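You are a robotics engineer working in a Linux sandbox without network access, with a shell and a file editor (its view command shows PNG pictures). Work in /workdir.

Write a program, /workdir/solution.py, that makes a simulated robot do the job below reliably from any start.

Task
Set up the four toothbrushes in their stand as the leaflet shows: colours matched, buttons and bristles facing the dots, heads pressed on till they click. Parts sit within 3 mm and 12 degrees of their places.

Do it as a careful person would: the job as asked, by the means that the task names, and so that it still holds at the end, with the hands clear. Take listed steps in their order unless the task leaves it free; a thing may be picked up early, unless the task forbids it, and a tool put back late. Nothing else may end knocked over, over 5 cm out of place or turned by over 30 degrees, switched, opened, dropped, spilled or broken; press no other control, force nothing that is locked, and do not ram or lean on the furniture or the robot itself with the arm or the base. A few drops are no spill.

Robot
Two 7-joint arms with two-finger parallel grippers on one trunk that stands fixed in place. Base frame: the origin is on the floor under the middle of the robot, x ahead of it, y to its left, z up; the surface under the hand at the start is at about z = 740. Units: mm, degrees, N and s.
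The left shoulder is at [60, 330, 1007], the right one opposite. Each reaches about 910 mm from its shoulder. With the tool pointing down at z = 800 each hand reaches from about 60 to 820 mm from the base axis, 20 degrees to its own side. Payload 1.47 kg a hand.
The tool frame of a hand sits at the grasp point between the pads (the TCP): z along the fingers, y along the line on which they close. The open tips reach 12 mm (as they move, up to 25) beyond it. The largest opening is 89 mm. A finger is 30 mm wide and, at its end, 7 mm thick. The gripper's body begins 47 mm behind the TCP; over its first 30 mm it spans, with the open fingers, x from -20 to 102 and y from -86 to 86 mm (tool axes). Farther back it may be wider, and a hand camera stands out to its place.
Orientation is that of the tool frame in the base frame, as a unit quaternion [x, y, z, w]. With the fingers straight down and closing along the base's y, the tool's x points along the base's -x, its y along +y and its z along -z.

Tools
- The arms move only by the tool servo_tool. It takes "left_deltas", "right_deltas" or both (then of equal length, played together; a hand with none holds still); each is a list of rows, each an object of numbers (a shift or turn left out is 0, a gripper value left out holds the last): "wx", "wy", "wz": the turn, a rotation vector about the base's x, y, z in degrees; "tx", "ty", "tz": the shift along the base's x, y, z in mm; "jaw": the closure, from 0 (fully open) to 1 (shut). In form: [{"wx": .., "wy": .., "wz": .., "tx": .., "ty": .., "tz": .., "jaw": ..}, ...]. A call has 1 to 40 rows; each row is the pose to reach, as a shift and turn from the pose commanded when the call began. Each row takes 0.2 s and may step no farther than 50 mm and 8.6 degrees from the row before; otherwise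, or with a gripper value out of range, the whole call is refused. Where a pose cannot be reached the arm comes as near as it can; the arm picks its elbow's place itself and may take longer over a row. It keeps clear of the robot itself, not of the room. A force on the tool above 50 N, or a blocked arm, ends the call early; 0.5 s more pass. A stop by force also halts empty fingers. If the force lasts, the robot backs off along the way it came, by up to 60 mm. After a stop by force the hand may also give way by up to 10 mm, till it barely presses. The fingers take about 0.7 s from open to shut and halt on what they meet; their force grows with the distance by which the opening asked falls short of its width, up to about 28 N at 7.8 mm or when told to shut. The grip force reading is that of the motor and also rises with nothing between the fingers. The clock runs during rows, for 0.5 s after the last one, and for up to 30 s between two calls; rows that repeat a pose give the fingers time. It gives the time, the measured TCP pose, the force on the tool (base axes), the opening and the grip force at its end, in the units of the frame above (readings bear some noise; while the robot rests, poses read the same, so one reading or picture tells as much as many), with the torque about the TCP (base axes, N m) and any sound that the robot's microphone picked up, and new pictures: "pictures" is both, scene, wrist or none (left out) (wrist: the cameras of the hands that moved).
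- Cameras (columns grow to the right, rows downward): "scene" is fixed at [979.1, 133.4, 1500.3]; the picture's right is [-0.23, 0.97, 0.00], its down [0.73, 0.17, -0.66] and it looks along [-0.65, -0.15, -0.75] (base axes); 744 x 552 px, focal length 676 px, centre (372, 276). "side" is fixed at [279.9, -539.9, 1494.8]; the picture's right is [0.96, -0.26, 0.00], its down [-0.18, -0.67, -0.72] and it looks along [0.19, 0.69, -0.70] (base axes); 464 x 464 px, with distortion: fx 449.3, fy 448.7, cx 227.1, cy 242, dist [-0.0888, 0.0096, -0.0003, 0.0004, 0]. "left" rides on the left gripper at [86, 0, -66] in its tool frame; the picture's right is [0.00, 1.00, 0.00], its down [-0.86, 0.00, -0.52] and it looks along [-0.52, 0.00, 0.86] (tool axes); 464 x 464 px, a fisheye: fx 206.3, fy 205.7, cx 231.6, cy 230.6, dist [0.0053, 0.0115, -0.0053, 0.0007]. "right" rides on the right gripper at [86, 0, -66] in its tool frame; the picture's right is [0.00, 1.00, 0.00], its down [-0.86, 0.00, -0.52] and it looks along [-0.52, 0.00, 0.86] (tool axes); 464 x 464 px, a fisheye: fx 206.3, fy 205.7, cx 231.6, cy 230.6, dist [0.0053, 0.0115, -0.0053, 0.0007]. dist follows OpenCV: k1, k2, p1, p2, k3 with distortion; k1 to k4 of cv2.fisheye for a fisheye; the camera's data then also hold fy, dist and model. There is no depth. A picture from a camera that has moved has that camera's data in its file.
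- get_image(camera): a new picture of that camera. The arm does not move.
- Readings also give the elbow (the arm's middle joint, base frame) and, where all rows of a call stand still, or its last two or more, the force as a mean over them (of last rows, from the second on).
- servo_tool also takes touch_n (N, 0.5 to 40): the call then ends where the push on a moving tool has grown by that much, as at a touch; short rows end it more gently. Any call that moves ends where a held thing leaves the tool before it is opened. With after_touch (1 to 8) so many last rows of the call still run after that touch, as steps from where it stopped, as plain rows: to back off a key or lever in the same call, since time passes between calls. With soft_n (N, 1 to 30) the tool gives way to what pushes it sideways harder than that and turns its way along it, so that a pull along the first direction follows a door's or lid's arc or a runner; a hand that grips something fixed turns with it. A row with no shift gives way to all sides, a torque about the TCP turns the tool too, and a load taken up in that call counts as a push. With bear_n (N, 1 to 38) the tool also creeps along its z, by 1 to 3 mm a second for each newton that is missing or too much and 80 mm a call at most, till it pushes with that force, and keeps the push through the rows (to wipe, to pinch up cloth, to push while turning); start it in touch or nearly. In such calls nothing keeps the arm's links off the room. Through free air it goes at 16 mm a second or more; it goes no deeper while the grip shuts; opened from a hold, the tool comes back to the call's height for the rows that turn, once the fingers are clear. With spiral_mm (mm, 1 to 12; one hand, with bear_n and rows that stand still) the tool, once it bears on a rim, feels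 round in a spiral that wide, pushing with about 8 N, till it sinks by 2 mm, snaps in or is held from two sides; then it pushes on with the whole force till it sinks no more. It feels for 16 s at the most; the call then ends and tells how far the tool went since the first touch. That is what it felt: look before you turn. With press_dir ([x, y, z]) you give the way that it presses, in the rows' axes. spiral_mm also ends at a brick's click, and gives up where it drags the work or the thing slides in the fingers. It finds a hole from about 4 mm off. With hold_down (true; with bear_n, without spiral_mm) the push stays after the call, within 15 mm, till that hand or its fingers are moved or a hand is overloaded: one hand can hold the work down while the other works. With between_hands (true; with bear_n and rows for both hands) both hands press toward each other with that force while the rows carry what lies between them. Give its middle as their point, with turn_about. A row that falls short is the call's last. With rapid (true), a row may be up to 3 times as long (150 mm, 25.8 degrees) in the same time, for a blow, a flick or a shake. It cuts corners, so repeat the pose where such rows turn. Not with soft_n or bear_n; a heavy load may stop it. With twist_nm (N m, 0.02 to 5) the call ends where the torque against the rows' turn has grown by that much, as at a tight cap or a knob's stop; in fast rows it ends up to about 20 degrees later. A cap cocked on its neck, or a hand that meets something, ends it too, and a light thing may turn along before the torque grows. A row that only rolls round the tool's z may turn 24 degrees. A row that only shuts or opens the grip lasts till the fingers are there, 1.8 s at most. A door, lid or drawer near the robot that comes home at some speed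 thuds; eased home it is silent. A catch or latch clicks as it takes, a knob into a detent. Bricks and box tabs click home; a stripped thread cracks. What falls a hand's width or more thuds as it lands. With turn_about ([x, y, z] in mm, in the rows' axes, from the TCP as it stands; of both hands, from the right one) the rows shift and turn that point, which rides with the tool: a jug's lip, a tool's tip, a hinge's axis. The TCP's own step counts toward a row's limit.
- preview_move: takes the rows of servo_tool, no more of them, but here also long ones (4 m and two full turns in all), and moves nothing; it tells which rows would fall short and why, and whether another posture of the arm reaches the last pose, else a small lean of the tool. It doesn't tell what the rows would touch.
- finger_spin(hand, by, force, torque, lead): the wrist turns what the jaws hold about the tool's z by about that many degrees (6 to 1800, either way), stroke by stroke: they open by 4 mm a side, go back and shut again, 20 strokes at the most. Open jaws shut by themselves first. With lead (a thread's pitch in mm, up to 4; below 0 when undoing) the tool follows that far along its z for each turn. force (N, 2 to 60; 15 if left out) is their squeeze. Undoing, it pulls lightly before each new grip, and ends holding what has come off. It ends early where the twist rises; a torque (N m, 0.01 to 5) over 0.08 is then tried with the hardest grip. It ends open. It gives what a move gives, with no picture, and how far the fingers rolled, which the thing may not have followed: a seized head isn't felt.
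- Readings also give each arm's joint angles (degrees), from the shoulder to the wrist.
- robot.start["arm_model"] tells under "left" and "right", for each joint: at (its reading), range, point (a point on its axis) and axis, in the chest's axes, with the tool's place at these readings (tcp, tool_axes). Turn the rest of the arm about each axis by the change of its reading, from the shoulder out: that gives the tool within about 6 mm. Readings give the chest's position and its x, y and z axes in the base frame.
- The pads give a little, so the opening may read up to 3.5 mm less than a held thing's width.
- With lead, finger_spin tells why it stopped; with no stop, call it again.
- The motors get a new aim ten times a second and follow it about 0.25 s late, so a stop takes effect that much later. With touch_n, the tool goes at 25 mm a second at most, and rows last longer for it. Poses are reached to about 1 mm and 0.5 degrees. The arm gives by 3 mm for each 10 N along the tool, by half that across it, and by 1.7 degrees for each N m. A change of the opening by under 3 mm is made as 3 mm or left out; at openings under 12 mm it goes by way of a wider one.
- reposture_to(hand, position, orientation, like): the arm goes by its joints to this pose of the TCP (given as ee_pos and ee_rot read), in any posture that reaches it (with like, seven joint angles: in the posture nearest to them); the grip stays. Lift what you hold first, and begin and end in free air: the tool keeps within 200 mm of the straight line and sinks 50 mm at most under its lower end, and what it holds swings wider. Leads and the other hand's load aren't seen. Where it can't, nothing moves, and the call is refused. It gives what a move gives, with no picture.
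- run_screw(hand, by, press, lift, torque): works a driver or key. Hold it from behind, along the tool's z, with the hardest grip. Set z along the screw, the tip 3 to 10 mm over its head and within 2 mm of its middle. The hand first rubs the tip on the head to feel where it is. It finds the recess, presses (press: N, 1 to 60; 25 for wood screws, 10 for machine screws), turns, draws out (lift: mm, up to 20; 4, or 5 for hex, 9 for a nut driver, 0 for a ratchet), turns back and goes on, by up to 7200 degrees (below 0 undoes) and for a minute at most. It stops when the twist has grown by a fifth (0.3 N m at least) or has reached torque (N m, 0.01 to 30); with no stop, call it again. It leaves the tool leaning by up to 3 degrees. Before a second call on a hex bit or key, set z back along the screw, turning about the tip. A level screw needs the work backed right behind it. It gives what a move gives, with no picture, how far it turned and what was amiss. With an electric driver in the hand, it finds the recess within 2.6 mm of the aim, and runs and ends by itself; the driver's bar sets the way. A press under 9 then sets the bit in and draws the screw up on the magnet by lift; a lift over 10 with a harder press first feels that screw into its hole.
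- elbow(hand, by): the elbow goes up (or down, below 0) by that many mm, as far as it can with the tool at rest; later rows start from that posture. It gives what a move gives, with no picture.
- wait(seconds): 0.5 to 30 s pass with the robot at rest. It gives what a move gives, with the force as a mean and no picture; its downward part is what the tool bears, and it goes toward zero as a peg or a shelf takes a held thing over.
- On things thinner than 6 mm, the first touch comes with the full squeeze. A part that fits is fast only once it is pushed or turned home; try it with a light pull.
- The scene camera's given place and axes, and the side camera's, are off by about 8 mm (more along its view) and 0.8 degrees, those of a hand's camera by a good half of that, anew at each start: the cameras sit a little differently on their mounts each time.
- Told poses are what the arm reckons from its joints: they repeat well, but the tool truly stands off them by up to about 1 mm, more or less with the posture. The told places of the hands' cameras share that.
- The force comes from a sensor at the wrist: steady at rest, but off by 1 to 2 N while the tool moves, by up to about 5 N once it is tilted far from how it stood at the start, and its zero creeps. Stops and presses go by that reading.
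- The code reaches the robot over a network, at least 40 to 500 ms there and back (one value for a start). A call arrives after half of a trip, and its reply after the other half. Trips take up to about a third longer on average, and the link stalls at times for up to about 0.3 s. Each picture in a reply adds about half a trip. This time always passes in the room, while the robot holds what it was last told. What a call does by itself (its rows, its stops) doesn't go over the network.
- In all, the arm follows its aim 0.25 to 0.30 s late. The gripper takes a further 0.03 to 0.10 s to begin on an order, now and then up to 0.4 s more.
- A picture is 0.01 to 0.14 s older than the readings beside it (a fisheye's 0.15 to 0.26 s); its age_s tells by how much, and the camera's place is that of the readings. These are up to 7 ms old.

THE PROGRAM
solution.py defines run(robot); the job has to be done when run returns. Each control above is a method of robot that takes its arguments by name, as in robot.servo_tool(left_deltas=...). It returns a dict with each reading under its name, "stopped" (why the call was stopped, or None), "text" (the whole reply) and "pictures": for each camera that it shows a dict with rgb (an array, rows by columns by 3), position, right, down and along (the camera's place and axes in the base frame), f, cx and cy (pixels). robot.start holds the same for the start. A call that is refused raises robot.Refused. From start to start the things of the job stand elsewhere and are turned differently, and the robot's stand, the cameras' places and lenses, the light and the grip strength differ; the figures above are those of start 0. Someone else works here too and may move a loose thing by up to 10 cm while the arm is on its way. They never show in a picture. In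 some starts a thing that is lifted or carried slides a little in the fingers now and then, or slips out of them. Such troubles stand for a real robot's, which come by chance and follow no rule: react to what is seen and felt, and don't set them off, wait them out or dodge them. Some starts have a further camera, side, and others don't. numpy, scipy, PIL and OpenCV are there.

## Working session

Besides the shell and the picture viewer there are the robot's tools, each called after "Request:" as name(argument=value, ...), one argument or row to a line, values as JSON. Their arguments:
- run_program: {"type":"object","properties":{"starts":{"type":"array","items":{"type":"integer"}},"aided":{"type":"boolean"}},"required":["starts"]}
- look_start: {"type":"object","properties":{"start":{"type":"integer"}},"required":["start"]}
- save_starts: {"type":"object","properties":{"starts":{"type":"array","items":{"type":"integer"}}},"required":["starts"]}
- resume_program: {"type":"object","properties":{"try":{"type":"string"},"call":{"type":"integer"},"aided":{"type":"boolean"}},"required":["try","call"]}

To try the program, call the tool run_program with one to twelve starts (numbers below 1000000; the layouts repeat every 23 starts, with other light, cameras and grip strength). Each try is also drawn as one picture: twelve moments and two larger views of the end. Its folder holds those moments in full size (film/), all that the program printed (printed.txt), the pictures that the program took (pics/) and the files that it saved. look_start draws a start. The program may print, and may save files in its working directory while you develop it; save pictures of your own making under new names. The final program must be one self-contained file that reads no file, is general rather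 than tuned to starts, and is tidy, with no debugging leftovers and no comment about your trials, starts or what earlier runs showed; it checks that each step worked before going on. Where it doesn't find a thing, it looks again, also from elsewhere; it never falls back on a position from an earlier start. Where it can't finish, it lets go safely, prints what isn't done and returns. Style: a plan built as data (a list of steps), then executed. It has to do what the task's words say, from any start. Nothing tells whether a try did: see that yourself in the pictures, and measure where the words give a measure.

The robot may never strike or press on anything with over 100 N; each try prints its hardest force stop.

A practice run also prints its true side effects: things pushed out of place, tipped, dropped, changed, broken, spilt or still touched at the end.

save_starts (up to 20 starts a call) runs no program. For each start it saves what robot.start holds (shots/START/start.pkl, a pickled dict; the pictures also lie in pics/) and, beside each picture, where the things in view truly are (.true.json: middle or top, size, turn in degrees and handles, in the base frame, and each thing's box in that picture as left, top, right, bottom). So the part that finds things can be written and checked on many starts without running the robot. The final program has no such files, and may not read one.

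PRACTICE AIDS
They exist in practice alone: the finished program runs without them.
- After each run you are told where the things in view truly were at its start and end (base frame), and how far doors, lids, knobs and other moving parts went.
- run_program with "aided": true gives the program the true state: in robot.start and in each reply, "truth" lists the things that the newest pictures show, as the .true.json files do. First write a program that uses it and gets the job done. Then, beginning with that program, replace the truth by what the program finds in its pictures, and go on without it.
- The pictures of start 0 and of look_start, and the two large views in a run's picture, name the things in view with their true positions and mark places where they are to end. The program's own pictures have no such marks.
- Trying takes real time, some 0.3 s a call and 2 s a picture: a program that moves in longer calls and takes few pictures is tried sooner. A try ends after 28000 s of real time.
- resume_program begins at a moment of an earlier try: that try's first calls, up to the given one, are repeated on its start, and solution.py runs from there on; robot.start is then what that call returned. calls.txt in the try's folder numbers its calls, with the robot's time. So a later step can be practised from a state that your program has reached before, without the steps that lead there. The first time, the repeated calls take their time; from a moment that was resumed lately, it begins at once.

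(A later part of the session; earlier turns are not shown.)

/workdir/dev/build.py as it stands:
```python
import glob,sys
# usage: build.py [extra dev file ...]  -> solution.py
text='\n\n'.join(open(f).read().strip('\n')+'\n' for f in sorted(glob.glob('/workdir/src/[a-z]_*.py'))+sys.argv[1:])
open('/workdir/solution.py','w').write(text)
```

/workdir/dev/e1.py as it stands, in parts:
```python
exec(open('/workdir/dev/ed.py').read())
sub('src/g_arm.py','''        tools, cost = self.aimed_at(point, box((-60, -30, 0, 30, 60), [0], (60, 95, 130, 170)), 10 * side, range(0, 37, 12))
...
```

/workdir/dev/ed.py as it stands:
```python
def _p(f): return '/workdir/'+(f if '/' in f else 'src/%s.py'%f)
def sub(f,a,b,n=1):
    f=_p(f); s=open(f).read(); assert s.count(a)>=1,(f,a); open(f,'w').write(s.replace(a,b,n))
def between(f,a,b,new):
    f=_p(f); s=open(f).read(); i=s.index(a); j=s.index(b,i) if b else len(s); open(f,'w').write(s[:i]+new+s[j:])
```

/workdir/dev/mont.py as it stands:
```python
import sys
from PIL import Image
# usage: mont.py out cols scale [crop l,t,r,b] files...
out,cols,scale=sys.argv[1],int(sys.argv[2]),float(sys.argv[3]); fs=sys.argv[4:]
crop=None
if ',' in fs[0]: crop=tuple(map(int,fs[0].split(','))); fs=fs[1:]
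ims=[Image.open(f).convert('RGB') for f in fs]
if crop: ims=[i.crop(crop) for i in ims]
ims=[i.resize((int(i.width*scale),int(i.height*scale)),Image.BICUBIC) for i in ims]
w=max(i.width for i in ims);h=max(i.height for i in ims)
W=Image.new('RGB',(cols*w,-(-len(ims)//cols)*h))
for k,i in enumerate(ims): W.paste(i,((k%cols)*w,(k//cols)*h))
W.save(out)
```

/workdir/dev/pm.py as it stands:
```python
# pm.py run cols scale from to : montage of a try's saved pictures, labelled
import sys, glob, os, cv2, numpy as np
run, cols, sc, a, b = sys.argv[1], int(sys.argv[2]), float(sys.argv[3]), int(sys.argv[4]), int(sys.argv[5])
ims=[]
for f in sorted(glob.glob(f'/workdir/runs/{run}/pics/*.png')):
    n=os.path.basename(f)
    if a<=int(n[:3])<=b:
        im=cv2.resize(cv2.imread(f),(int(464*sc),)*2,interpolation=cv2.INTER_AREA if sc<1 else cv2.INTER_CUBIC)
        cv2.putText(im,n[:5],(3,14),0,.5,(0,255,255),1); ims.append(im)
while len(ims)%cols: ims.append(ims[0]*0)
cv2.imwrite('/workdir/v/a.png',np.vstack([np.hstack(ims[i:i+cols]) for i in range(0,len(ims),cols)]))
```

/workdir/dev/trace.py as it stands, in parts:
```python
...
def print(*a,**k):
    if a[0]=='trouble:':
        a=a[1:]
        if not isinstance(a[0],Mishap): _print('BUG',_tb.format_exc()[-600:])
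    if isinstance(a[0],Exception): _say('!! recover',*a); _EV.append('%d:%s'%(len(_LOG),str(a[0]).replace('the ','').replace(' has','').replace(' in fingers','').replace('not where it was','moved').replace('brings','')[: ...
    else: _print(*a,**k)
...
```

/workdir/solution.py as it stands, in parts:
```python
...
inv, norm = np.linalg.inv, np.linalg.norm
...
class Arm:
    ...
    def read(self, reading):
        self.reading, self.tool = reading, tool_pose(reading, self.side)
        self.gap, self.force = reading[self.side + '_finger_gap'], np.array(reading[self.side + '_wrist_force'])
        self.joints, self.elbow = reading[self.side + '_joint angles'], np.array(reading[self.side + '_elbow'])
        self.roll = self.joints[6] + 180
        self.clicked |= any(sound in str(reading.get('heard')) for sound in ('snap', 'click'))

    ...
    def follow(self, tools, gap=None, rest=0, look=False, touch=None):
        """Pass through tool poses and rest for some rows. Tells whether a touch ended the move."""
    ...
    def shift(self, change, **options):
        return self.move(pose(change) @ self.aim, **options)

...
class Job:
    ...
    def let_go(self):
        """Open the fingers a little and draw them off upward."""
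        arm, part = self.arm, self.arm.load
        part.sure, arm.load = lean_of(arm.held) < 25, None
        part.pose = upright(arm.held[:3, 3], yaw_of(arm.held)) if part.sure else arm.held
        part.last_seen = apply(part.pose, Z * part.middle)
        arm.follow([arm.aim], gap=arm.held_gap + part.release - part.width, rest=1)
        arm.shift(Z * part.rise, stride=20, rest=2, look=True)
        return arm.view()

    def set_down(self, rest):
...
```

Request:
resume_program(
  try="029_start98",
  call=239,
  aided=true,
)

```text
start 98: the program ran to its end; ended at 565 s after 4 calls; force stops 0; side effects: none; picture: runs/031_start98/film.png
truly, at the start (base frame, mm): toothbrush stand middle [575.0, 34.0, 770.0], turned -87.0 degrees; blue toothbrush handle middle [453.0, 153.0, 818.0], turned -62.0 degrees; blue marker ring middle [616.0, -184.0, 764.0], turned -87.0 degrees; pink toothbrush handle middle [604.0, 246.0, 818.0], turned -117.0 degrees; pink marker ring middle [551.0, -188.0, 764.0], turned -87.0 degrees; green toothbrush handle middle [542.0, 187.0, 818.0], turned -87.0 degrees; green marker ring middle [613.0, -125.0, 764.0], turned -87.0 degrees; yellow toothbrush handle middle [474.0, 239.0, 818.0], turned -37.0 degrees; yellow marker ring middle [548.0, -128.0, 764.0], turned -87.0 degrees; new brush head middle [447.0, 37.0, 789.0], turned -87.0 degrees; new brush head middle [451.0, -29.0, 789.0], turned -52.0 degrees; new brush head middle [454.0, -92.0, 789.0], turned -112.0 degrees; new brush head middle [457.0, -158.0, 789.0], turned -72.0 degrees; grey work board middle [530.0, 22.0, 753.0], turned -87.0 degrees; toothbrush leaflet middle [824.0, 38.0, 873.0], turned -94.0 degrees
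truly, at the end (base frame, mm): toothbrush stand middle [575.0, 34.0, 770.0], turned -87.0 degrees; blue toothbrush handle middle [577.0, 112.0, 828.0], turned -93.0 degrees; blue marker ring middle [577.0, 112.0, 870.0], turned 48.0 degrees; pink toothbrush handle middle [580.0, 60.0, 828.0], turned -90.0 degrees; pink marker ring middle [580.0, 60.0, 870.0], turned 53.0 degrees; green toothbrush handle middle [582.0, 8.0, 828.0], turned -90.0 degrees; green marker ring middle [582.0, 8.0, 870.0], turned 63.0 degrees; yellow toothbrush handle middle [585.0, -44.0, 828.0], turned -86.0 degrees; yellow marker ring middle [585.0, -44.0, 870.0], turned 85.0 degrees; new brush head middle [583.0, -44.0, 911.0], turned -85.0 degrees; new brush head middle [580.0, 8.0, 911.0], turned -86.0 degrees; new brush head middle [454.0, -92.0, 789.0], turned -112.0 degrees; new brush head middle [577.0, 60.0, 918.0], turned -91.0 degrees; grey work board middle [530.0, 22.0, 753.0], turned -87.0 degrees; toothbrush leaflet middle [824.0, 38.0, 873.0], turned -94.0 degrees
start t 559.3 pos [580.5, 62.7, 919.3] F [0.0, -0.1, -0.7] gap 13.7 None
open t 560.5 pos [580.5, 62.6, 919.0] F [0.1, -0.3, -0.7] gap 29.6 None
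down t 561.8 pos [580.5, 62.6, 916.6] F [0.0, 0.0, 0.1] gap 29.6 None
rest t 563.0 pos [580.6, 62.6, 916.8] F [0.0, -0.2, 0.1] gap 29.6 None
up t 564.9 pos [580.3, 62.5, 996.8] F [-0.1, 0.0, 0.0] gap 29.6 None
```

```bash
cd /workdir && cp dev/final_v35.py solution.py && P=$(ls -d runs/*_start98 | tail -1)/pics && echo $P && python3 dev/mont.py v/a.png 4 2.4 150,170,320,400 $(ls $P/*_left.png | tail -4)
```

```text
runs/031_start98/pics
```

View /workdir/v/a.png

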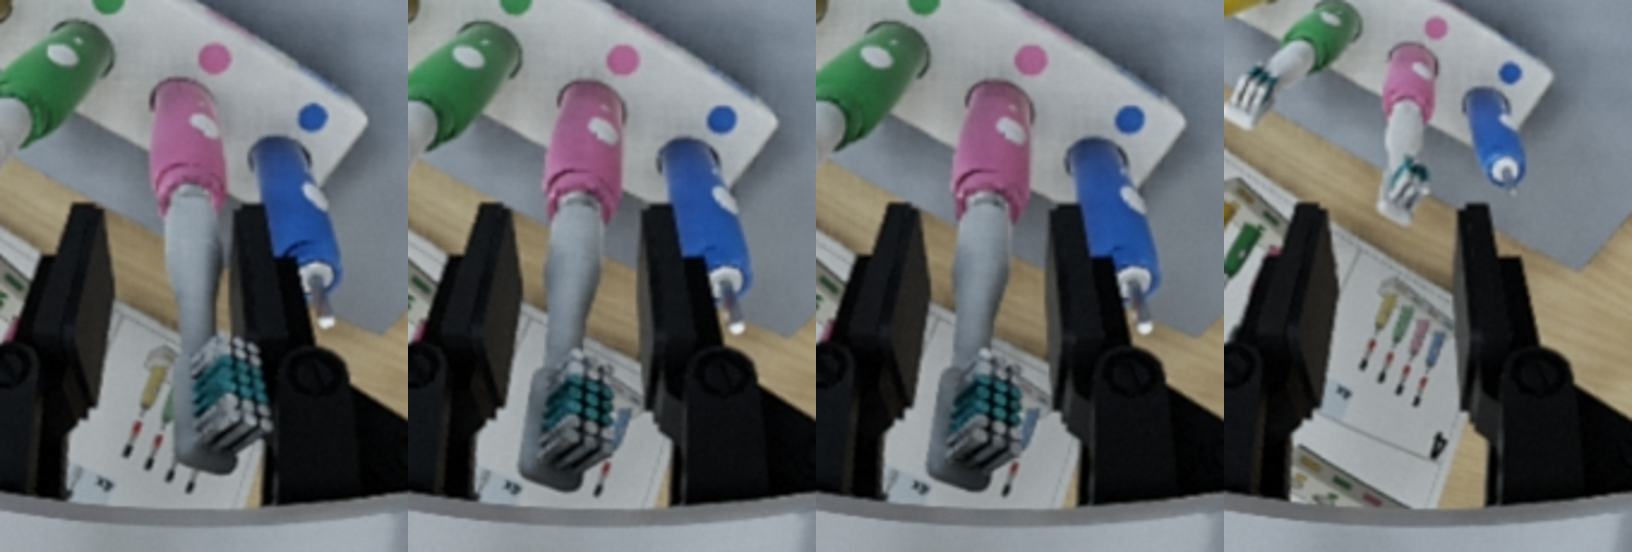

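```bash
cd /workdir && python3 - <<'EOF'
exec(open('dev/ed.py').read())
sub('i_job', '''        """Open the fingers a little and draw them off upward."""
''', '''        """Open the fingers a little and draw them off upward.

        A head's bristles may hang on the rear edge of a pad, so the fingers first dip away from under them.
        """
''')
sub('i_job', '''        arm.follow([arm.aim], gap=arm.held_gap + part.release - part.width, rest=1)
''', '''        arm.follow([arm.aim], gap=arm.held_gap + part.release - part.width, rest=1)
        if isinstance(part, Head) and part.sure:
            arm.shift(-Z * 4, rest=2, touch=3)
''')
EOF
python3 dev/build.py && diff dev/final_v35.py solution.py; python3 -c "import ast;ast.parse(open('solution.py').read())"; awk 'length>120' solution.py | wc -l; cp solution.py dev/final_v36.py
```

```text
1780c1780,1783
<         """Open the fingers a little and draw them off upward."""
---
>         """Open the fingers a little and draw them off upward.
> 
>         A head's bristles may hang on the rear edge of a pad, so the fingers first dip away from under them.
>         """
1785a1789,1790
>         if isinstance(part, Head) and part.sure:
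>             arm.shift(-Z * 4, rest=2, touch=3)
0
```

Request:
run_program(
  starts=[103,104,105,106,107,108,109,110,111,112,113,114],
  aided=false,
)

```text
start 103: the program ran to its end; ended at 763 s after 300 calls; force stops 0; side effects: none; picture: runs/032_start103/film.png
truly, at the start (base frame, mm): toothbrush stand middle [589.0, -23.0, 770.0], turned -52.0 degrees; blue toothbrush handle middle [466.0, 84.0, 818.0], turned -61.0 degrees; blue marker ring middle [635.0, -250.0, 764.0], turned -86.0 degrees; pink toothbrush handle middle [614.0, 180.0, 818.0], turned -116.0 degrees; pink marker ring middle [570.0, -254.0, 764.0], turned -86.0 degrees; green toothbrush handle middle [553.0, 120.0, 818.0], turned -86.0 degrees; green marker ring middle [631.0, -190.0, 764.0], turned -86.0 degrees; yellow toothbrush handle middle [484.0, 170.0, 818.0], turned -36.0 degrees; yellow marker ring middle [566.0, -195.0, 764.0], turned -86.0 degrees; new brush head middle [462.0, -32.0, 789.0], turned -86.0 degrees; new brush head middle [467.0, -98.0, 789.0], turned -51.0 degrees; new brush head middle [471.0, -161.0, 789.0], turned -111.0 degrees; new brush head middle [476.0, -227.0, 789.0], turned -71.0 degrees; grey work board middle [545.0, -46.0, 753.0], turned -86.0 degrees
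truly, at the end (base frame, mm): toothbrush stand middle [589.0, -23.0, 770.0], turned -52.0 degrees; blue toothbrush handle middle [545.0, 43.0, 828.0], turned -55.0 degrees; blue marker ring middle [545.0, 43.0, 870.0], turned -26.0 degrees; pink toothbrush handle middle [578.0, 1.0, 828.0], turned -52.0 degrees; pink marker ring middle [578.0, 1.0, 870.0], turned 66.0 degrees; green toothbrush handle middle [610.0, -40.0, 828.0], turned -52.0 degrees; green marker ring middle [610.0, -40.0, 870.0], turned 126.0 degrees; yellow toothbrush handle middle [642.0, -81.0, 828.0], turned -51.0 degrees; yellow marker ring middle [642.0, -81.0, 870.0], turned 94.0 degrees; new brush head middle [576.0, 0.0, 911.0], turned -52.0 degrees; new brush head middle [544.0, 41.0, 911.0], turned -52.0 degrees; new brush head middle [640.0, -82.0, 911.0], turned -50.0 degrees; new brush head middle [608.0, -41.0, 911.0], turned -52.0 degrees; boat funnel middle [545.0, 535.0, 762.0], turned -90.0 degrees; funnel crown middle [465.0, 611.0, 746.0], turned -90.0 degrees; boat funnel middle [545.0, 590.0, 762.0], turned -90.0 degrees
trouble: the yellow handle has slipped in the fingers
trouble: the blue ring has slipped in the fingers

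start 104: the program ran to its end; ended at 700 s after 281 calls; force stops 0; side effects: none; picture: runs/032_start104/film.png
truly, at the start (base frame, mm): toothbrush stand middle [545.0, 56.0, 770.0], turned -92.0 degrees; blue toothbrush handle middle [434.0, 184.0, 818.0], turned -67.0 degrees; blue marker ring middle [568.0, -165.0, 764.0], turned -92.0 degrees; pink toothbrush handle middle [592.0, 264.0, 818.0], turned -122.0 degrees; pink marker ring middle [503.0, -163.0, 764.0], turned -92.0 degrees; green toothbrush handle middle [525.0, 211.0, 818.0], turned -92.0 degrees; green marker ring middle [570.0, -105.0, 764.0], turned -92.0 degrees; yellow toothbrush handle middle [462.0, 268.0, 818.0], turned -42.0 degrees; yellow marker ring middle [505.0, -103.0, 764.0], turned -92.0 degrees; new brush head middle [418.0, 70.0, 789.0], turned -92.0 degrees; new brush head middle [416.0, 4.0, 789.0], turned -57.0 degrees; new brush head middle [414.0, -59.0, 789.0], turned -117.0 degrees; new brush head middle [412.0, -126.0, 789.0], turned -77.0 degrees; grey work board middle [500.0, 47.0, 753.0], turned -92.0 degrees; toothbrush leaflet middle [795.0, -3.0, 873.0], turned -80.0 degrees
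truly, at the end (base frame, mm): toothbrush stand middle [545.0, 56.0, 770.0], turned -92.0 degrees; blue toothbrush handle middle [554.0, 133.0, 828.0], turned -94.0 degrees; blue marker ring middle [553.0, 133.0, 870.0], turned 93.0 degrees; pink toothbrush handle middle [552.0, 81.0, 828.0], turned -89.0 degrees; pink marker ring middle [552.0, 81.0, 870.0], turned 71.0 degrees; green toothbrush handle middle [550.0, 29.0, 828.0], turned -93.0 degrees; green marker ring middle [551.0, 29.0, 870.0], turned 92.0 degrees; yellow toothbrush handle middle [549.0, -23.0, 828.0], turned -93.0 degrees; yellow marker ring middle [548.0, -23.0, 870.0], turned -13.0 degrees; new brush head middle [547.0, -23.0, 911.0], turned -92.0 degrees; new brush head middle [548.0, 29.0, 911.0], turned -95.0 degrees; new brush head middle [550.0, 81.0, 911.0], turned -91.0 degrees; new brush head middle [552.0, 133.0, 911.0], turned -95.0 degrees; boat funnel middle [495.0, 635.0, 762.0], turned -90.0 degrees
trouble: the blue ring has slipped in the fingers

start 105: the program ran to its end; ended at 653 s after 270 calls; force stops 1, the hardest at 50 N; side effects: none; picture: runs/032_start105/film.png
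truly, at the start (base frame, mm): toothbrush stand middle [555.0, -83.0, 770.0], turned 140.0 degrees; blue toothbrush handle middle [424.0, 55.0, 818.0], turned -63.0 degrees; blue marker ring middle [582.0, -284.0, 764.0], turned -88.0 degrees; pink toothbrush handle middle [575.0, 146.0, 818.0], turned -118.0 degrees; pink marker ring middle [517.0, -287.0, 764.0], turned -88.0 degrees; green toothbrush handle middle [512.0, 88.0, 818.0], turned -88.0 degrees; green marker ring middle [580.0, -224.0, 764.0], turned -88.0 degrees; yellow toothbrush handle middle [445.0, 141.0, 818.0], turned -38.0 degrees; yellow marker ring middle [515.0, -227.0, 764.0], turned -88.0 degrees; new brush head middle [416.0, -61.0, 789.0], turned -88.0 degrees; new brush head middle [419.0, -127.0, 789.0], turned -53.0 degrees; new brush head middle [421.0, -190.0, 789.0], turned -113.0 degrees; new brush head middle [424.0, -256.0, 789.0], turned -73.0 degrees; grey work board middle [499.0, -77.0, 753.0], turned -88.0 degrees
truly, at the end (base frame, mm): toothbrush stand middle [555.0, -83.0, 770.0], turned 140.0 degrees; blue toothbrush handle middle [611.0, -138.0, 828.0], turned 136.0 degrees; blue marker ring middle [611.0, -138.0, 870.0], turned -53.0 degrees; pink toothbrush handle middle [571.0, -105.0, 828.0], turned 139.0 degrees; pink marker ring middle [571.0, -105.0, 870.0], turned -82.0 degrees; green toothbrush handle middle [532.0, -71.0, 828.0], turned 138.0 degrees; green marker ring middle [532.0, -71.0, 870.0], turned -174.0 degrees; yellow toothbrush handle middle [492.0, -38.0, 828.0], turned 138.0 degrees; yellow marker ring middle [492.0, -38.0, 870.0], turned -54.0 degrees; new brush head middle [494.0, -36.0, 911.0], turned 136.0 degrees; new brush head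 middle [533.0, -69.0, 911.0], turned 137.0 degrees; new brush head middle [612.0, -137.0, 911.0], turned 140.0 degrees; new brush head middle [573.0, -103.0, 911.0], turned 141.0 degrees; upper deck middle [585.0, 550.0, 750.0], turned -90.0 degrees

start 106: the program ran to its end; ended at 746 s after 281 calls; force stops 0; side effects: none; picture: runs/032_start106/film.png
truly, at the start (base frame, mm): toothbrush stand middle [565.0, 10.0, 770.0], turned -90.0 degrees; blue toothbrush handle middle [451.0, 136.0, 818.0], turned -65.0 degrees; blue marker ring middle [593.0, -210.0, 764.0], turned -90.0 degrees; pink toothbrush handle middle [607.0, 219.0, 818.0], turned -120.0 degrees; pink marker ring middle [528.0, -210.0, 764.0], turned -90.0 degrees; green toothbrush handle middle [541.0, 165.0, 818.0], turned -90.0 degrees; green marker ring middle [594.0, -150.0, 764.0], turned -90.0 degrees; yellow toothbrush handle middle [477.0, 221.0, 818.0], turned -40.0 degrees; yellow marker ring middle [529.0, -150.0, 764.0], turned -90.0 degrees; new brush head middle [438.0, 21.0, 789.0], turned -90.0 degrees; new brush head middle [438.0, -45.0, 789.0], turned -55.0 degrees; new brush head middle [437.0, -108.0, 789.0], turned -115.0 degrees; new brush head middle [437.0, -175.0, 789.0], turned -75.0 degrees; grey work board middle [520.0, 0.0, 753.0], turned -90.0 degrees
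truly, at the end (base frame, mm): toothbrush stand middle [565.0, 10.0, 770.0], turned -91.0 degrees; blue toothbrush handle middle [572.0, 88.0, 828.0], turned -89.0 degrees; blue marker ring middle [572.0, 88.0, 870.0], turned 54.0 degrees; pink toothbrush handle middle [572.0, 35.0, 828.0], turned -96.0 degrees; pink marker ring middle [571.0, 36.0, 870.0], turned 35.0 degrees; green toothbrush handle middle [570.0, -16.0, 828.0], turned -93.0 degrees; green marker ring middle [571.0, -16.0, 870.0], turned 52.0 degrees; yellow toothbrush handle middle [570.0, -68.0, 828.0], turned -93.0 degrees; yellow marker ring middle [570.0, -68.0, 870.0], turned -91.0 degrees; new brush head middle [568.0, -68.0, 911.0], turned -85.0 degrees; new brush head middle [568.0, -16.0, 911.0], turned -94.0 degrees; new brush head middle [569.0, 35.0, 911.0], turned -88.0 degrees; new brush head middle [570.0, 88.0, 911.0], turned -93.0 degrees; boat funnel middle [545.0, 585.0, 762.0], turned -90.0 degrees; boat funnel middle [545.0, 640.0, 762.0], turned -90.0 degrees; funnel crown middle [465.0, 661.0, 746.0], turned -90.0 degrees

start 107: the program ran to its end; ended at 650 s after 269 calls; force stops 0; side effects: none; picture: runs/032_start107/film.png
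truly, at the start (base frame, mm): toothbrush stand middle [614.0, -65.0, 770.0], turned 91.0 degrees; blue toothbrush handle middle [515.0, 86.0, 818.0], turned -66.0 degrees; blue marker ring middle [652.0, -263.0, 764.0], turned -91.0 degrees; pink toothbrush handle middle [672.0, 167.0, 818.0], turned -121.0 degrees; pink marker ring middle [587.0, -261.0, 764.0], turned -91.0 degrees; green toothbrush handle middle [606.0, 113.0, 818.0], turned -91.0 degrees; green marker ring middle [654.0, -203.0, 764.0], turned -91.0 degrees; yellow toothbrush handle middle [542.0, 170.0, 818.0], turned -41.0 degrees; yellow marker ring middle [589.0, -201.0, 764.0], turned -91.0 degrees; new brush head middle [500.0, -29.0, 789.0], turned -91.0 degrees; new brush head middle [499.0, -95.0, 789.0], turned -56.0 degrees; new brush head middle [498.0, -158.0, 789.0], turned -116.0 degrees; new brush head middle [496.0, -225.0, 789.0], turned -76.0 degrees; grey work board middle [582.0, -51.0, 753.0], turned -91.0 degrees
truly, at the end (base frame, mm): toothbrush stand middle [614.0, -65.0, 770.0], turned 91.0 degrees; blue toothbrush handle middle [610.0, -143.0, 828.0], turned 93.0 degrees; blue marker ring middle [610.0, -143.0, 870.0], turned -98.0 degrees; pink toothbrush handle middle [608.0, -91.0, 828.0], turned 91.0 degrees; pink marker ring middle [609.0, -91.0, 870.0], turned -155.0 degrees; green toothbrush handle middle [607.0, -38.0, 828.0], turned 91.0 degrees; green marker ring middle [607.0, -38.0, 870.0], turned 109.0 degrees; yellow toothbrush handle middle [606.0, 13.0, 828.0], turned 92.0 degrees; yellow marker ring middle [606.0, 13.0, 870.0], turned 152.0 degrees; new brush head middle [608.0, 13.0, 911.0], turned 92.0 degrees; new brush head middle [609.0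, -38.0, 911.0], turned 91.0 degrees; new brush head middle [612.0, -143.0, 911.0], turned 93.0 degrees; new brush head middle [610.0, -91.0, 911.0], turned 91.0 degrees; boat funnel middle [595.0, 585.0, 762.0], turned -90.0 degrees; funnel crown middle [515.0, 661.0, 746.0], turned -90.0 degrees; boat funnel middle [595.0, 640.0, 762.0], turned -90.0 degrees

start 108: the program ran to its end; ended at 731 s after 289 calls; force stops 0; side effects: none; picture: runs/032_start108/film.png
truly, at the start (base frame, mm): toothbrush stand middle [523.0, -23.0, 770.0], turned 85.0 degrees; blue toothbrush handle middle [450.0, 114.0, 818.0], turned -63.0 degrees; blue marker ring middle [607.0, -226.0, 764.0], turned -88.0 degrees; pink toothbrush handle middle [602.0, 204.0, 818.0], turned -118.0 degrees; pink marker ring middle [542.0, -228.0, 764.0], turned -88.0 degrees; green toothbrush handle middle [539.0, 147.0, 818.0], turned -88.0 degrees; green marker ring middle [605.0, -166.0, 764.0], turned -88.0 degrees; yellow toothbrush handle middle [472.0, 199.0, 818.0], turned -38.0 degrees; yellow marker ring middle [540.0, -168.0, 764.0], turned -88.0 degrees; new brush head middle [442.0, -2.0, 789.0], turned -88.0 degrees; new brush head middle [445.0, -68.0, 789.0], turned -53.0 degrees; new brush head middle [447.0, -131.0, 789.0], turned -113.0 degrees; new brush head middle [449.0, -197.0, 789.0], turned -73.0 degrees; grey work board middle [525.0, -19.0, 753.0], turned -88.0 degrees
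truly, at the end (base frame, mm): toothbrush stand middle [523.0, -23.0, 770.0], turned 85.0 degrees; blue toothbrush handle middle [511.0, -100.0, 828.0], turned 83.0 degrees; blue marker ring middle [511.0, -100.0, 870.0], turned -163.0 degrees; pink toothbrush handle middle [515.0, -48.0, 828.0], turned 85.0 degrees; pink marker ring middle [515.0, -48.0, 870.0], turned -162.0 degrees; green toothbrush handle middle [519.0, 3.0, 828.0], turned 85.0 degrees; green marker ring middle [520.0, 3.0, 870.0], turned -129.0 degrees; yellow toothbrush handle middle [524.0, 55.0, 828.0], turned 83.0 degrees; yellow marker ring middle [524.0, 55.0, 870.0], turned 143.0 degrees; new brush head middle [522.0, 3.0, 911.0], turned 86.0 degrees; new brush head middle [517.0, -48.0, 911.0], turned 86.0 degrees; new brush head middle [513.0, -100.0, 912.0], turned 84.0 degrees; new brush head middle [526.0, 55.0, 911.0], turned 85.0 degrees; boat funnel middle [545.0, 535.0, 762.0], turned -90.0 degrees; funnel crown middle [465.0, 611.0, 746.0], turned -90.0 degrees; boat funnel middle [545.0, 590.0, 762.0], turned -90.0 degrees

start 109: the program ran to its end; ended at 628 s after 265 calls; force stops 0; side effects: none; picture: runs/032_start109/film.png
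truly, at the start (base frame, mm): toothbrush stand middle [593.0, 30.0, 770.0], turned -88.0 degrees; blue toothbrush handle middle [473.0, 150.0, 818.0], turned -63.0 degrees; blue marker ring middle [631.0, -189.0, 764.0], turned -88.0 degrees; pink toothbrush handle middle [625.0, 241.0, 818.0], turned -118.0 degrees; pink marker ring middle [566.0, -191.0, 764.0], turned -88.0 degrees; green toothbrush handle middle [562.0, 184.0, 818.0], turned -88.0 degrees; green marker ring middle [629.0, -129.0, 764.0], turned -88.0 degrees; yellow toothbrush handle middle [495.0, 236.0, 818.0], turned -38.0 degrees; yellow marker ring middle [564.0, -131.0, 764.0], turned -88.0 degrees; new brush head middle [465.0, 35.0, 789.0], turned -88.0 degrees; new brush head middle [468.0, -31.0, 789.0], turned -53.0 degrees; new brush head middle [471.0, -94.0, 789.0], turned -113.0 degrees; new brush head middle [473.0, -160.0, 789.0], turned -73.0 degrees; grey work board middle [548.0, 18.0, 753.0], turned -88.0 degrees
truly, at the end (base frame, mm): toothbrush stand middle [593.0, 30.0, 770.0], turned -88.0 degrees; blue toothbrush handle middle [596.0, 108.0, 828.0], turned -89.0 degrees; blue marker ring middle [596.0, 108.0, 870.0], turned 46.0 degrees; pink toothbrush handle middle [598.0, 56.0, 828.0], turned -89.0 degrees; pink marker ring middle [598.0, 55.0, 870.0], turned 54.0 degrees; green toothbrush handle middle [600.0, 4.0, 828.0], turned -89.0 degrees; green marker ring middle [601.0, 4.0, 870.0], turned 9.0 degrees; yellow toothbrush handle middle [602.0, -48.0, 828.0], turned -87.0 degrees; yellow marker ring middle [602.0, -47.0, 870.0], turned 39.0 degrees; new brush head middle [600.0, -48.0, 911.0], turned -87.0 degrees; new brush head middle [598.0, 4.0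, 911.0], turned -86.0 degrees; new brush head middle [594.0, 108.0, 911.0], turned -88.0 degrees; new brush head middle [596.0, 56.0, 912.0], turned -88.0 degrees; boat funnel middle [545.0, 635.0, 762.0], turned -90.0 degrees; boat funnel middle [545.0, 690.0, 762.0], turned -90.0 degrees; funnel crown middle [465.0, 711.0, 746.0], turned -90.0 degrees

start 110: the program ran to its end; ended at 685 s after 290 calls; force stops 0; side effects: none; picture: runs/032_start110/film.png
truly, at the start (base frame, mm): toothbrush stand middle [553.0, 53.0, 770.0], turned 146.0 degrees; blue toothbrush handle middle [443.0, 239.0, 818.0], turned -68.0 degrees; blue marker ring middle [569.0, -113.0, 764.0], turned -93.0 degrees; pink toothbrush handle middle [603.0, 316.0, 818.0], turned -123.0 degrees; pink marker ring middle [504.0, -110.0, 764.0], turned -93.0 degrees; green toothbrush handle middle [535.0, 264.0, 818.0], turned -93.0 degrees; green marker ring middle [573.0, -53.0, 764.0], turned -93.0 degrees; yellow toothbrush handle middle [473.0, 323.0, 818.0], turned -43.0 degrees; yellow marker ring middle [508.0, -50.0, 764.0], turned -93.0 degrees; new brush head middle [425.0, 125.0, 789.0], turned -93.0 degrees; new brush head middle [422.0, 59.0, 789.0], turned -58.0 degrees; new brush head middle [418.0, -4.0, 789.0], turned -118.0 degrees; new brush head middle [414.0, -70.0, 789.0], turned -78.0 degrees; grey work board middle [506.0, 101.0, 753.0], turned -93.0 degrees
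truly, at the end (base frame, mm): toothbrush stand middle [554.0, 53.0, 770.0], turned 146.0 degrees; blue toothbrush handle middle [616.0, 5.0, 828.0], turned 145.0 degrees; blue marker ring middle [616.0, 5.0, 870.0], turned -53.0 degrees; pink toothbrush handle middle [572.0, 34.0, 828.0], turned 148.0 degrees; pink marker ring middle [572.0, 34.0, 870.0], turned -128.0 degrees; green toothbrush handle middle [529.0, 62.0, 828.0], turned 143.0 degrees; green marker ring middle [529.0, 62.0, 870.0], turned -74.0 degrees; yellow toothbrush handle middle [486.0, 91.0, 828.0], turned 145.0 degrees; yellow marker ring middle [486.0, 91.0, 870.0], turned -71.0 degrees; new brush head middle [487.0, 93.0, 911.0], turned 146.0 degrees; new brush head middle [530.0, 64.0, 911.0], turned 143.0 degrees; new brush head middle [573.0, 35.0, 911.0], turned 148.0 degrees; new brush head middle [617.0, 7.0, 911.0], turned 145.0 degrees

start 111: the program ran to its end; ended at 616 s after 275 calls; force stops 1, the hardest at 50 N; side effects: none; picture: runs/032_start111/film.png
truly, at the start (base frame, mm): toothbrush stand middle [685.0, -122.0, 770.0], turned -89.0 degrees; blue toothbrush handle middle [569.0, 2.0, 818.0], turned -64.0 degrees; blue marker ring middle [717.0, -342.0, 764.0], turned -89.0 degrees; pink toothbrush handle middle [723.0, 89.0, 818.0], turned -119.0 degrees; pink marker ring middle [652.0, -342.0, 764.0], turned -89.0 degrees; green toothbrush handle middle [658.0, 33.0, 818.0], turned -89.0 degrees; green marker ring middle [717.0, -282.0, 764.0], turned -89.0 degrees; yellow toothbrush handle middle [593.0, 87.0, 818.0], turned -39.0 degrees; yellow marker ring middle [652.0, -282.0, 764.0], turned -89.0 degrees; new brush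 head middle [558.0, -113.0, 789.0], turned -89.0 degrees; new brush head middle [559.0, -179.0, 789.0], turned -54.0 degrees; new brush head middle [559.0, -242.0, 789.0], turned -114.0 degrees; new brush head middle [560.0, -309.0, 789.0], turned -74.0 degrees; grey work board middle [640.0, -132.0, 753.0], turned -89.0 degrees
truly, at the end (base frame, mm): toothbrush stand middle [685.0, -122.0, 770.0], turned -89.0 degrees; blue toothbrush handle middle [690.0, -43.0, 828.0], turned -94.0 degrees; blue marker ring middle [690.0, -43.0, 870.0], turned 15.0 degrees; pink toothbrush handle middle [691.0, -96.0, 828.0], turned -89.0 degrees; pink marker ring middle [691.0, -95.0, 870.0], turned 40.0 degrees; green toothbrush handle middle [691.0, -148.0, 828.0], turned -89.0 degrees; green marker ring middle [691.0, -148.0, 870.0], turned -105.0 degrees; yellow toothbrush handle middle [692.0, -200.0, 828.0], turned -89.0 degrees; yellow marker ring middle [691.0, -200.0, 870.0], turned -81.0 degrees; new brush head middle [690.0, -200.0, 911.0], turned -89.0 degrees; new brush head middle [689.0, -96.0, 911.0], turned -90.0 degrees; new brush head middle [689.0, -148.0, 911.0], turned -90.0 degrees; new brush head middle [687.0, -44.0, 911.0], turned -84.0 degrees; funnel crown middle [565.0, 611.0, 746.0], turned -90.0 degrees; boat funnel middle [645.0, 535.0, 762.0], turned -90.0 degrees; boat funnel middle [645.0, 590.0, 762.0], turned -90.0 degrees

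start 112: the program ran to its end; ended at 730 s after 280 calls; force stops 0; side effects: none; picture: runs/032_start112/film.png
truly, at the start (base frame, mm): toothbrush stand middle [613.0, -135.0, 770.0], turned -54.0 degrees; blue toothbrush handle middle [483.0, 13.0, 818.0], turned -64.0 degrees; blue marker ring middle [631.0, -331.0, 764.0], turned -89.0 degrees; pink toothbrush handle middle [637.0, 99.0, 818.0], turned -119.0 degrees; pink marker ring middle [566.0, -331.0, 764.0], turned -89.0 degrees; green toothbrush handle middle [573.0, 44.0, 818.0], turned -89.0 degrees; green marker ring middle [631.0, -271.0, 764.0], turned -89.0 degrees; yellow toothbrush handle middle [507.0, 98.0, 818.0], turned -39.0 degrees; yellow marker ring middle [566.0, -271.0, 764.0], turned -89.0 degrees; new brush head middle [472.0, -102.0, 789.0], turned -89.0 degrees; new brush head middle [473.0, -168.0, 789.0], turned -54.0 degrees; new brush head middle [474.0, -231.0, 789.0], turned -114.0 degrees; new brush head middle [474.0, -298.0, 789.0], turned -74.0 degrees; grey work board middle [554.0, -121.0, 753.0], turned -89.0 degrees
truly, at the end (base frame, mm): toothbrush stand middle [613.0, -135.0, 770.0], turned -54.0 degrees; blue toothbrush handle middle [572.0, -69.0, 828.0], turned -54.0 degrees; blue marker ring middle [572.0, -68.0, 870.0], turned 57.0 degrees; pink toothbrush handle middle [602.0, -111.0, 828.0], turned -56.0 degrees; pink marker ring middle [602.0, -110.0, 870.0], turned 72.0 degrees; green toothbrush handle middle [633.0, -153.0, 828.0], turned -54.0 degrees; green marker ring middle [633.0, -153.0, 870.0], turned 121.0 degrees; yellow toothbrush handle middle [663.0, -194.0, 828.0], turned -55.0 degrees; yellow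 marker ring middle [664.0, -195.0, 870.0], turned 53.0 degrees; new brush head middle [570.0, -70.0, 911.0], turned -52.0 degrees; new brush head middle [662.0, -196.0, 911.0], turned -54.0 degrees; new brush head middle [631.0, -154.0, 911.0], turned -55.0 degrees; new brush head middle [600.0, -112.0, 911.0], turned -53.0 degrees; boat funnel middle [545.0, 485.0, 762.0], turned -90.0 degrees; funnel crown middle [465.0, 561.0, 746.0], turned -90.0 degrees; boat funnel middle [545.0, 540.0, 762.0], turned -90.0 degrees

start 113: the program ran to its end; ended at 632 s after 267 calls; force stops 1, the hardest at 50 N; side effects: none; picture: runs/032_start113/film.png
truly, at the start (base frame, mm): toothbrush stand middle [563.0, -44.0, 770.0], turned 135.0 degrees; blue toothbrush handle middle [435.0, 92.0, 818.0], turned -65.0 degrees; blue marker ring middle [582.0, -253.0, 764.0], turned -90.0 degrees; pink toothbrush handle middle [590.0, 177.0, 818.0], turned -120.0 degrees; pink marker ring middle [517.0, -253.0, 764.0], turned -90.0 degrees; green toothbrush handle middle [525.0, 122.0, 818.0], turned -90.0 degrees; green marker ring middle [581.0, -193.0, 764.0], turned -90.0 degrees; yellow toothbrush handle middle [460.0, 177.0, 818.0], turned -40.0 degrees; yellow marker ring middle [516.0, -193.0, 764.0], turned -90.0 degrees; new brush head middle [424.0, -23.0, 789.0], turned -90.0 degrees; new brush head middle [424.0, -90.0, 789.0], turned -55.0 degrees; new brush head middle [424.0, -152.0, 789.0], turned -115.0 degrees; new brush head middle [424.0, -219.0, 789.0], turned -75.0 degrees; toothbrush leaflet middle [791.0, -87.0, 873.0], turned -89.0 degrees; grey work board middle [506.0, -43.0, 753.0], turned -90.0 degrees
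truly, at the end (base frame, mm): toothbrush stand middle [563.0, -44.0, 770.0], turned 135.0 degrees; blue toothbrush handle middle [614.0, -103.0, 828.0], turned 136.0 degrees; blue marker ring middle [614.0, -103.0, 870.0], turned -69.0 degrees; pink toothbrush handle middle [577.0, -67.0, 828.0], turned 137.0 degrees; pink marker ring middle [577.0, -67.0, 870.0], turned -88.0 degrees; green toothbrush handle middle [541.0, -30.0, 828.0], turned 131.0 degrees; green marker ring middle [540.0, -30.0, 870.0], turned -51.0 degrees; yellow toothbrush handle middle [504.0, 7.0, 828.0], turned 134.0 degrees; yellow marker ring middle [504.0, 7.0, 870.0], turned -49.0 degrees; new brush head middle [505.0, 8.0, 911.0], turned 133.0 degrees; new brush head middle [542.0, -29.0, 911.0], turned 132.0 degrees; new brush head middle [615.0, -101.0, 911.0], turned 137.0 degrees; new brush head middle [579.0, -65.0, 911.0], turned 136.0 degrees; upper deck middle [585.0, 600.0, 750.0], turned -90.0 degrees

start 114: the program ran to its end; ended at 619 s after 279 calls; force stops 0; side effects: none; picture: runs/032_start114/film.png
truly, at the start (base frame, mm): toothbrush stand middle [690.0, -18.0, 770.0], turned -85.0 degrees; blue toothbrush handle middle [564.0, 96.0, 818.0], turned -60.0 degrees; blue marker ring middle [739.0, -235.0, 764.0], turned -85.0 degrees; pink toothbrush handle middle [711.0, 194.0, 818.0], turned -115.0 degrees; pink marker ring middle [674.0, -240.0, 764.0], turned -85.0 degrees; green toothbrush handle middle [651.0, 134.0, 818.0], turned -85.0 degrees; green marker ring middle [734.0, -175.0, 764.0], turned -85.0 degrees; yellow toothbrush handle middle [582.0, 183.0, 818.0], turned -35.0 degrees; yellow marker ring middle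 [669.0, -181.0, 764.0], turned -85.0 degrees; new brush head middle [562.0, -19.0, 789.0], turned -85.0 degrees; new brush head middle [568.0, -85.0, 789.0], turned -50.0 degrees; new brush head middle [574.0, -148.0, 789.0], turned -110.0 degrees; new brush head middle [579.0, -214.0, 789.0], turned -70.0 degrees; funnel crown middle [565.0, 661.0, 746.0], turned -90.0 degrees; funnel crown middle [565.0, 723.0, 746.0], turned -90.0 degrees; boat funnel middle [645.0, 640.0, 762.0], turned -90.0 degrees
truly, at the end (base frame, mm): toothbrush stand middle [690.0, -18.0, 770.0], turned -85.0 degrees; blue toothbrush handle middle [689.0, 60.0, 828.0], turned -86.0 degrees; blue marker ring middle [689.0, 60.0, 870.0], turned -12.0 degrees; pink toothbrush handle middle [694.0, 8.0, 828.0], turned -85.0 degrees; pink marker ring middle [694.0, 8.0, 870.0], turned 17.0 degrees; green toothbrush handle middle [698.0, -43.0, 828.0], turned -85.0 degrees; green marker ring middle [698.0, -43.0, 870.0], turned -149.0 degrees; yellow toothbrush handle middle [703.0, -96.0, 828.0], turned -84.0 degrees; yellow marker ring middle [703.0, -96.0, 870.0], turned -176.0 degrees; new brush head middle [701.0, -96.0, 911.0], turned -84.0 degrees; new brush head middle [692.0, 8.0, 911.0], turned -81.0 degrees; new brush head middle [696.0, -44.0, 911.0], turned -82.0 degrees; new brush head middle [687.0, 60.0, 911.0], turned -86.0 degrees; boat funnel middle [645.0, 585.0, 762.0], turned -90.0 degrees; funnel crown middle [565.0, 661.0, 746.0], turned -90.0 degrees; boat funnel middle [645.0, 640.0, 762.0], turned -90.0 degrees
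```

```bash
cd /workdir && cat > dev/measure.py <<'EOF'
import numpy as np
# start: stand(x,y,yaw); handles blue,pink,green,yellow (x,y,yaw); rings (x,y); heads (x,y,yaw)
D={103:((589,-23,-52),[(545,43,-55),(578,1,-52),(610,-40,-52),(642,-81,-51)],[(545,43),(578,1),(610,-40),(642,-81)],[(576,0,-52),(544,41,-52),(640,-82,-50),(608,-41,-52)]),
104:((545,56,-92),[(554,133,-94),(552,81,-89),(550,29,-93),(549,-23,-93)],[(553,133),(552,81),(551,29),(548,-23)],[(547,-23,-92),(548,29,-95),(550,81,-91),(552,133,-95)]),
105:((555,-83,140),[(611,-138,136),(571,-105,139),(532,-71,138),(492,-38,138)],[(611,-138),(571,-105),(532,-71),(492,-38)],[(494,-36,136),(533,-69,137),(612,-137,140),(573,-103,141)]),
106:((565,10,-91),[(572,88,-89),(572,35,-96),(570,-16,-93),(570,-68,-93)],[(572,88),(571,36),(571,-16),(570,-68)],[(568,-68,-85),(568,-16,-94),(569,35,-88),(570,88,-93)]),
107:((614,-65,91),[(610,-143,93),(608,-91,91),(607,-38,91),(606,13,92)],[(610,-143),(609,-91),(607,-38),(606,13)],[(608,13,92),(609,-38,91),(612,-143,93),(610,-91,91)]),
108:((523,-23,85),[(511,-100,83),(515,-48,85),(519,3,85),(524,55,83)],[(511,-100),(515,-48),(520,3),(524,55)],[(522,3,86),(517,-48,86),(513,-100,84),(526,55,85)]),
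109:((593,30,-88),[(596,108,-89),(598,56,-89),(600,4,-89),(602,-48,-87)],[(596,108),(598,55),(601,4),(602,-47)],[(600,-48,-87),(598,4,-86),(594,108,-88),(596,56,-88)]),
110:((554,53,146),[(616,5,145),(572,34,148),(529,62,143),(486,91,145)],[(616,5),(572,34),(529,62),(486,91)],[(487,93,146),(530,64,143),(573,35,148),(617,7,145)]),
111:((685,-122,-89),[(690,-43,-94),(691,-96,-89),(691,-148,-89),(692,-200,-89)],[(690,-43),(691,-95),(691,-148),(691,-200)],[(690,-200,-89),(689,-96,-90),(689,-148,-90),(687,-44,-84)]),
112:((613,-135,-54),[(572,-69,-54),(602,-111,-56),(633,-153,-54),(663,-194,-55)],[(572,-68),(602,-110),(633,-153),(664,-195)],[(570,-70,-52),(662,-196,-54),(631,-154,-55),(600,-112,-53)]),
113:((563,-44,135),[(614,-103,136),(577,-67,137),(541,-30,131),(504,7,134)],[(614,-103),(577,-67),(540,-30),(504,7)],[(505,8,133),(542,-29,132),(615,-101,137),(579,-65,136)]),
114:((690,-18,-85),[(689,60,-86),(694,8,-85),(698,-43,-85),(703,-96,-84)],[(689,60),(694,8),(698,-43),(703,-96)],[(701,-96,-84),(692,8,-81),(696,-44,-82),(687,60,-86)])}
for s,(st,H,R,T) in D.items():
    a=np.radians(st[2]); M=np.array([[np.cos(a),-np.sin(a)],[np.sin(a),np.cos(a)]])
    at=lambda y:np.array([st[:2]+M@(x,y) for x in(-78,-26,26,78)])
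    H,R,T=map(np.array,(H,R,T)); d=lambda P,Q:np.linalg.norm(P[:,:2]-Q,axis=1).max()
    dt=np.linalg.norm(T[:,None,:2]-at(4),axis=2)   # a head's box middle lies 2 mm toward its bristles
    print(s,'handle %.1f ring %.1f head %.1f mm'%(d(H,at(6)),d(R,at(6)),dt.min(1).max()),sorted(dt.argmin(1).tolist()),'yaw handle',abs(H[:,2]-st[2]).max(),'head',abs(T[:,2]-st[2]).max())
EOF
python3 dev/measure.py; md5sum solution.py dev/final_v36.py runs/032_start103/solution.py
python3 dev/pm.py 032_start103 8 0.42 30 200; cp v/a.png v/b.png; python3 dev/pm.py 032_start104 8 0.42 110 215
```

```text
103 handle 1.1 ring 1.1 head 0.2 mm [0, 1, 2, 3] yaw handle 3 head 2
104 handle 1.1 ring 1.2 head 1.2 mm [0, 1, 2, 3] yaw handle 3 head 3
105 handle 0.8 ring 0.8 head 1.3 mm [0, 1, 2, 3] yaw handle 4 head 4
106 handle 1.0 ring 0.5 head 1.0 mm [0, 1, 2, 3] yaw handle 5 head 6
107 handle 1.2 ring 1.2 head 1.2 mm [0, 1, 2, 3] yaw handle 2 head 2
108 handle 0.8 ring 0.8 head 0.9 mm [0, 1, 2, 3] yaw handle 2 head 1
109 handle 0.4 ring 1.2 head 0.3 mm [0, 1, 2, 3] yaw handle 1 head 2
110 handle 0.9 ring 0.9 head 1.1 mm [0, 1, 2, 3] yaw handle 3 head 3
111 handle 1.0 ring 1.4 head 0.6 mm [0, 1, 2, 3] yaw handle 5 head 5
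112 handle 0.9 ring 0.7 head 1.0 mm [0, 1, 2, 3] yaw handle 2 head 2
113 handle 0.6 ring 0.4 head 1.0 mm [0, 1, 2, 3] yaw handle 4 head 3
114 handle 0.8 ring 0.8 head 0.7 mm [0, 1, 2, 3] yaw handle 1 head 4
be743168e414c505f681a1420a8acf5c  solution.py
be743168e414c505f681a1420a8acf5c  dev/final_v36.py
be743168e414c505f681a1420a8acf5c  runs/032_start103/solution.py
```

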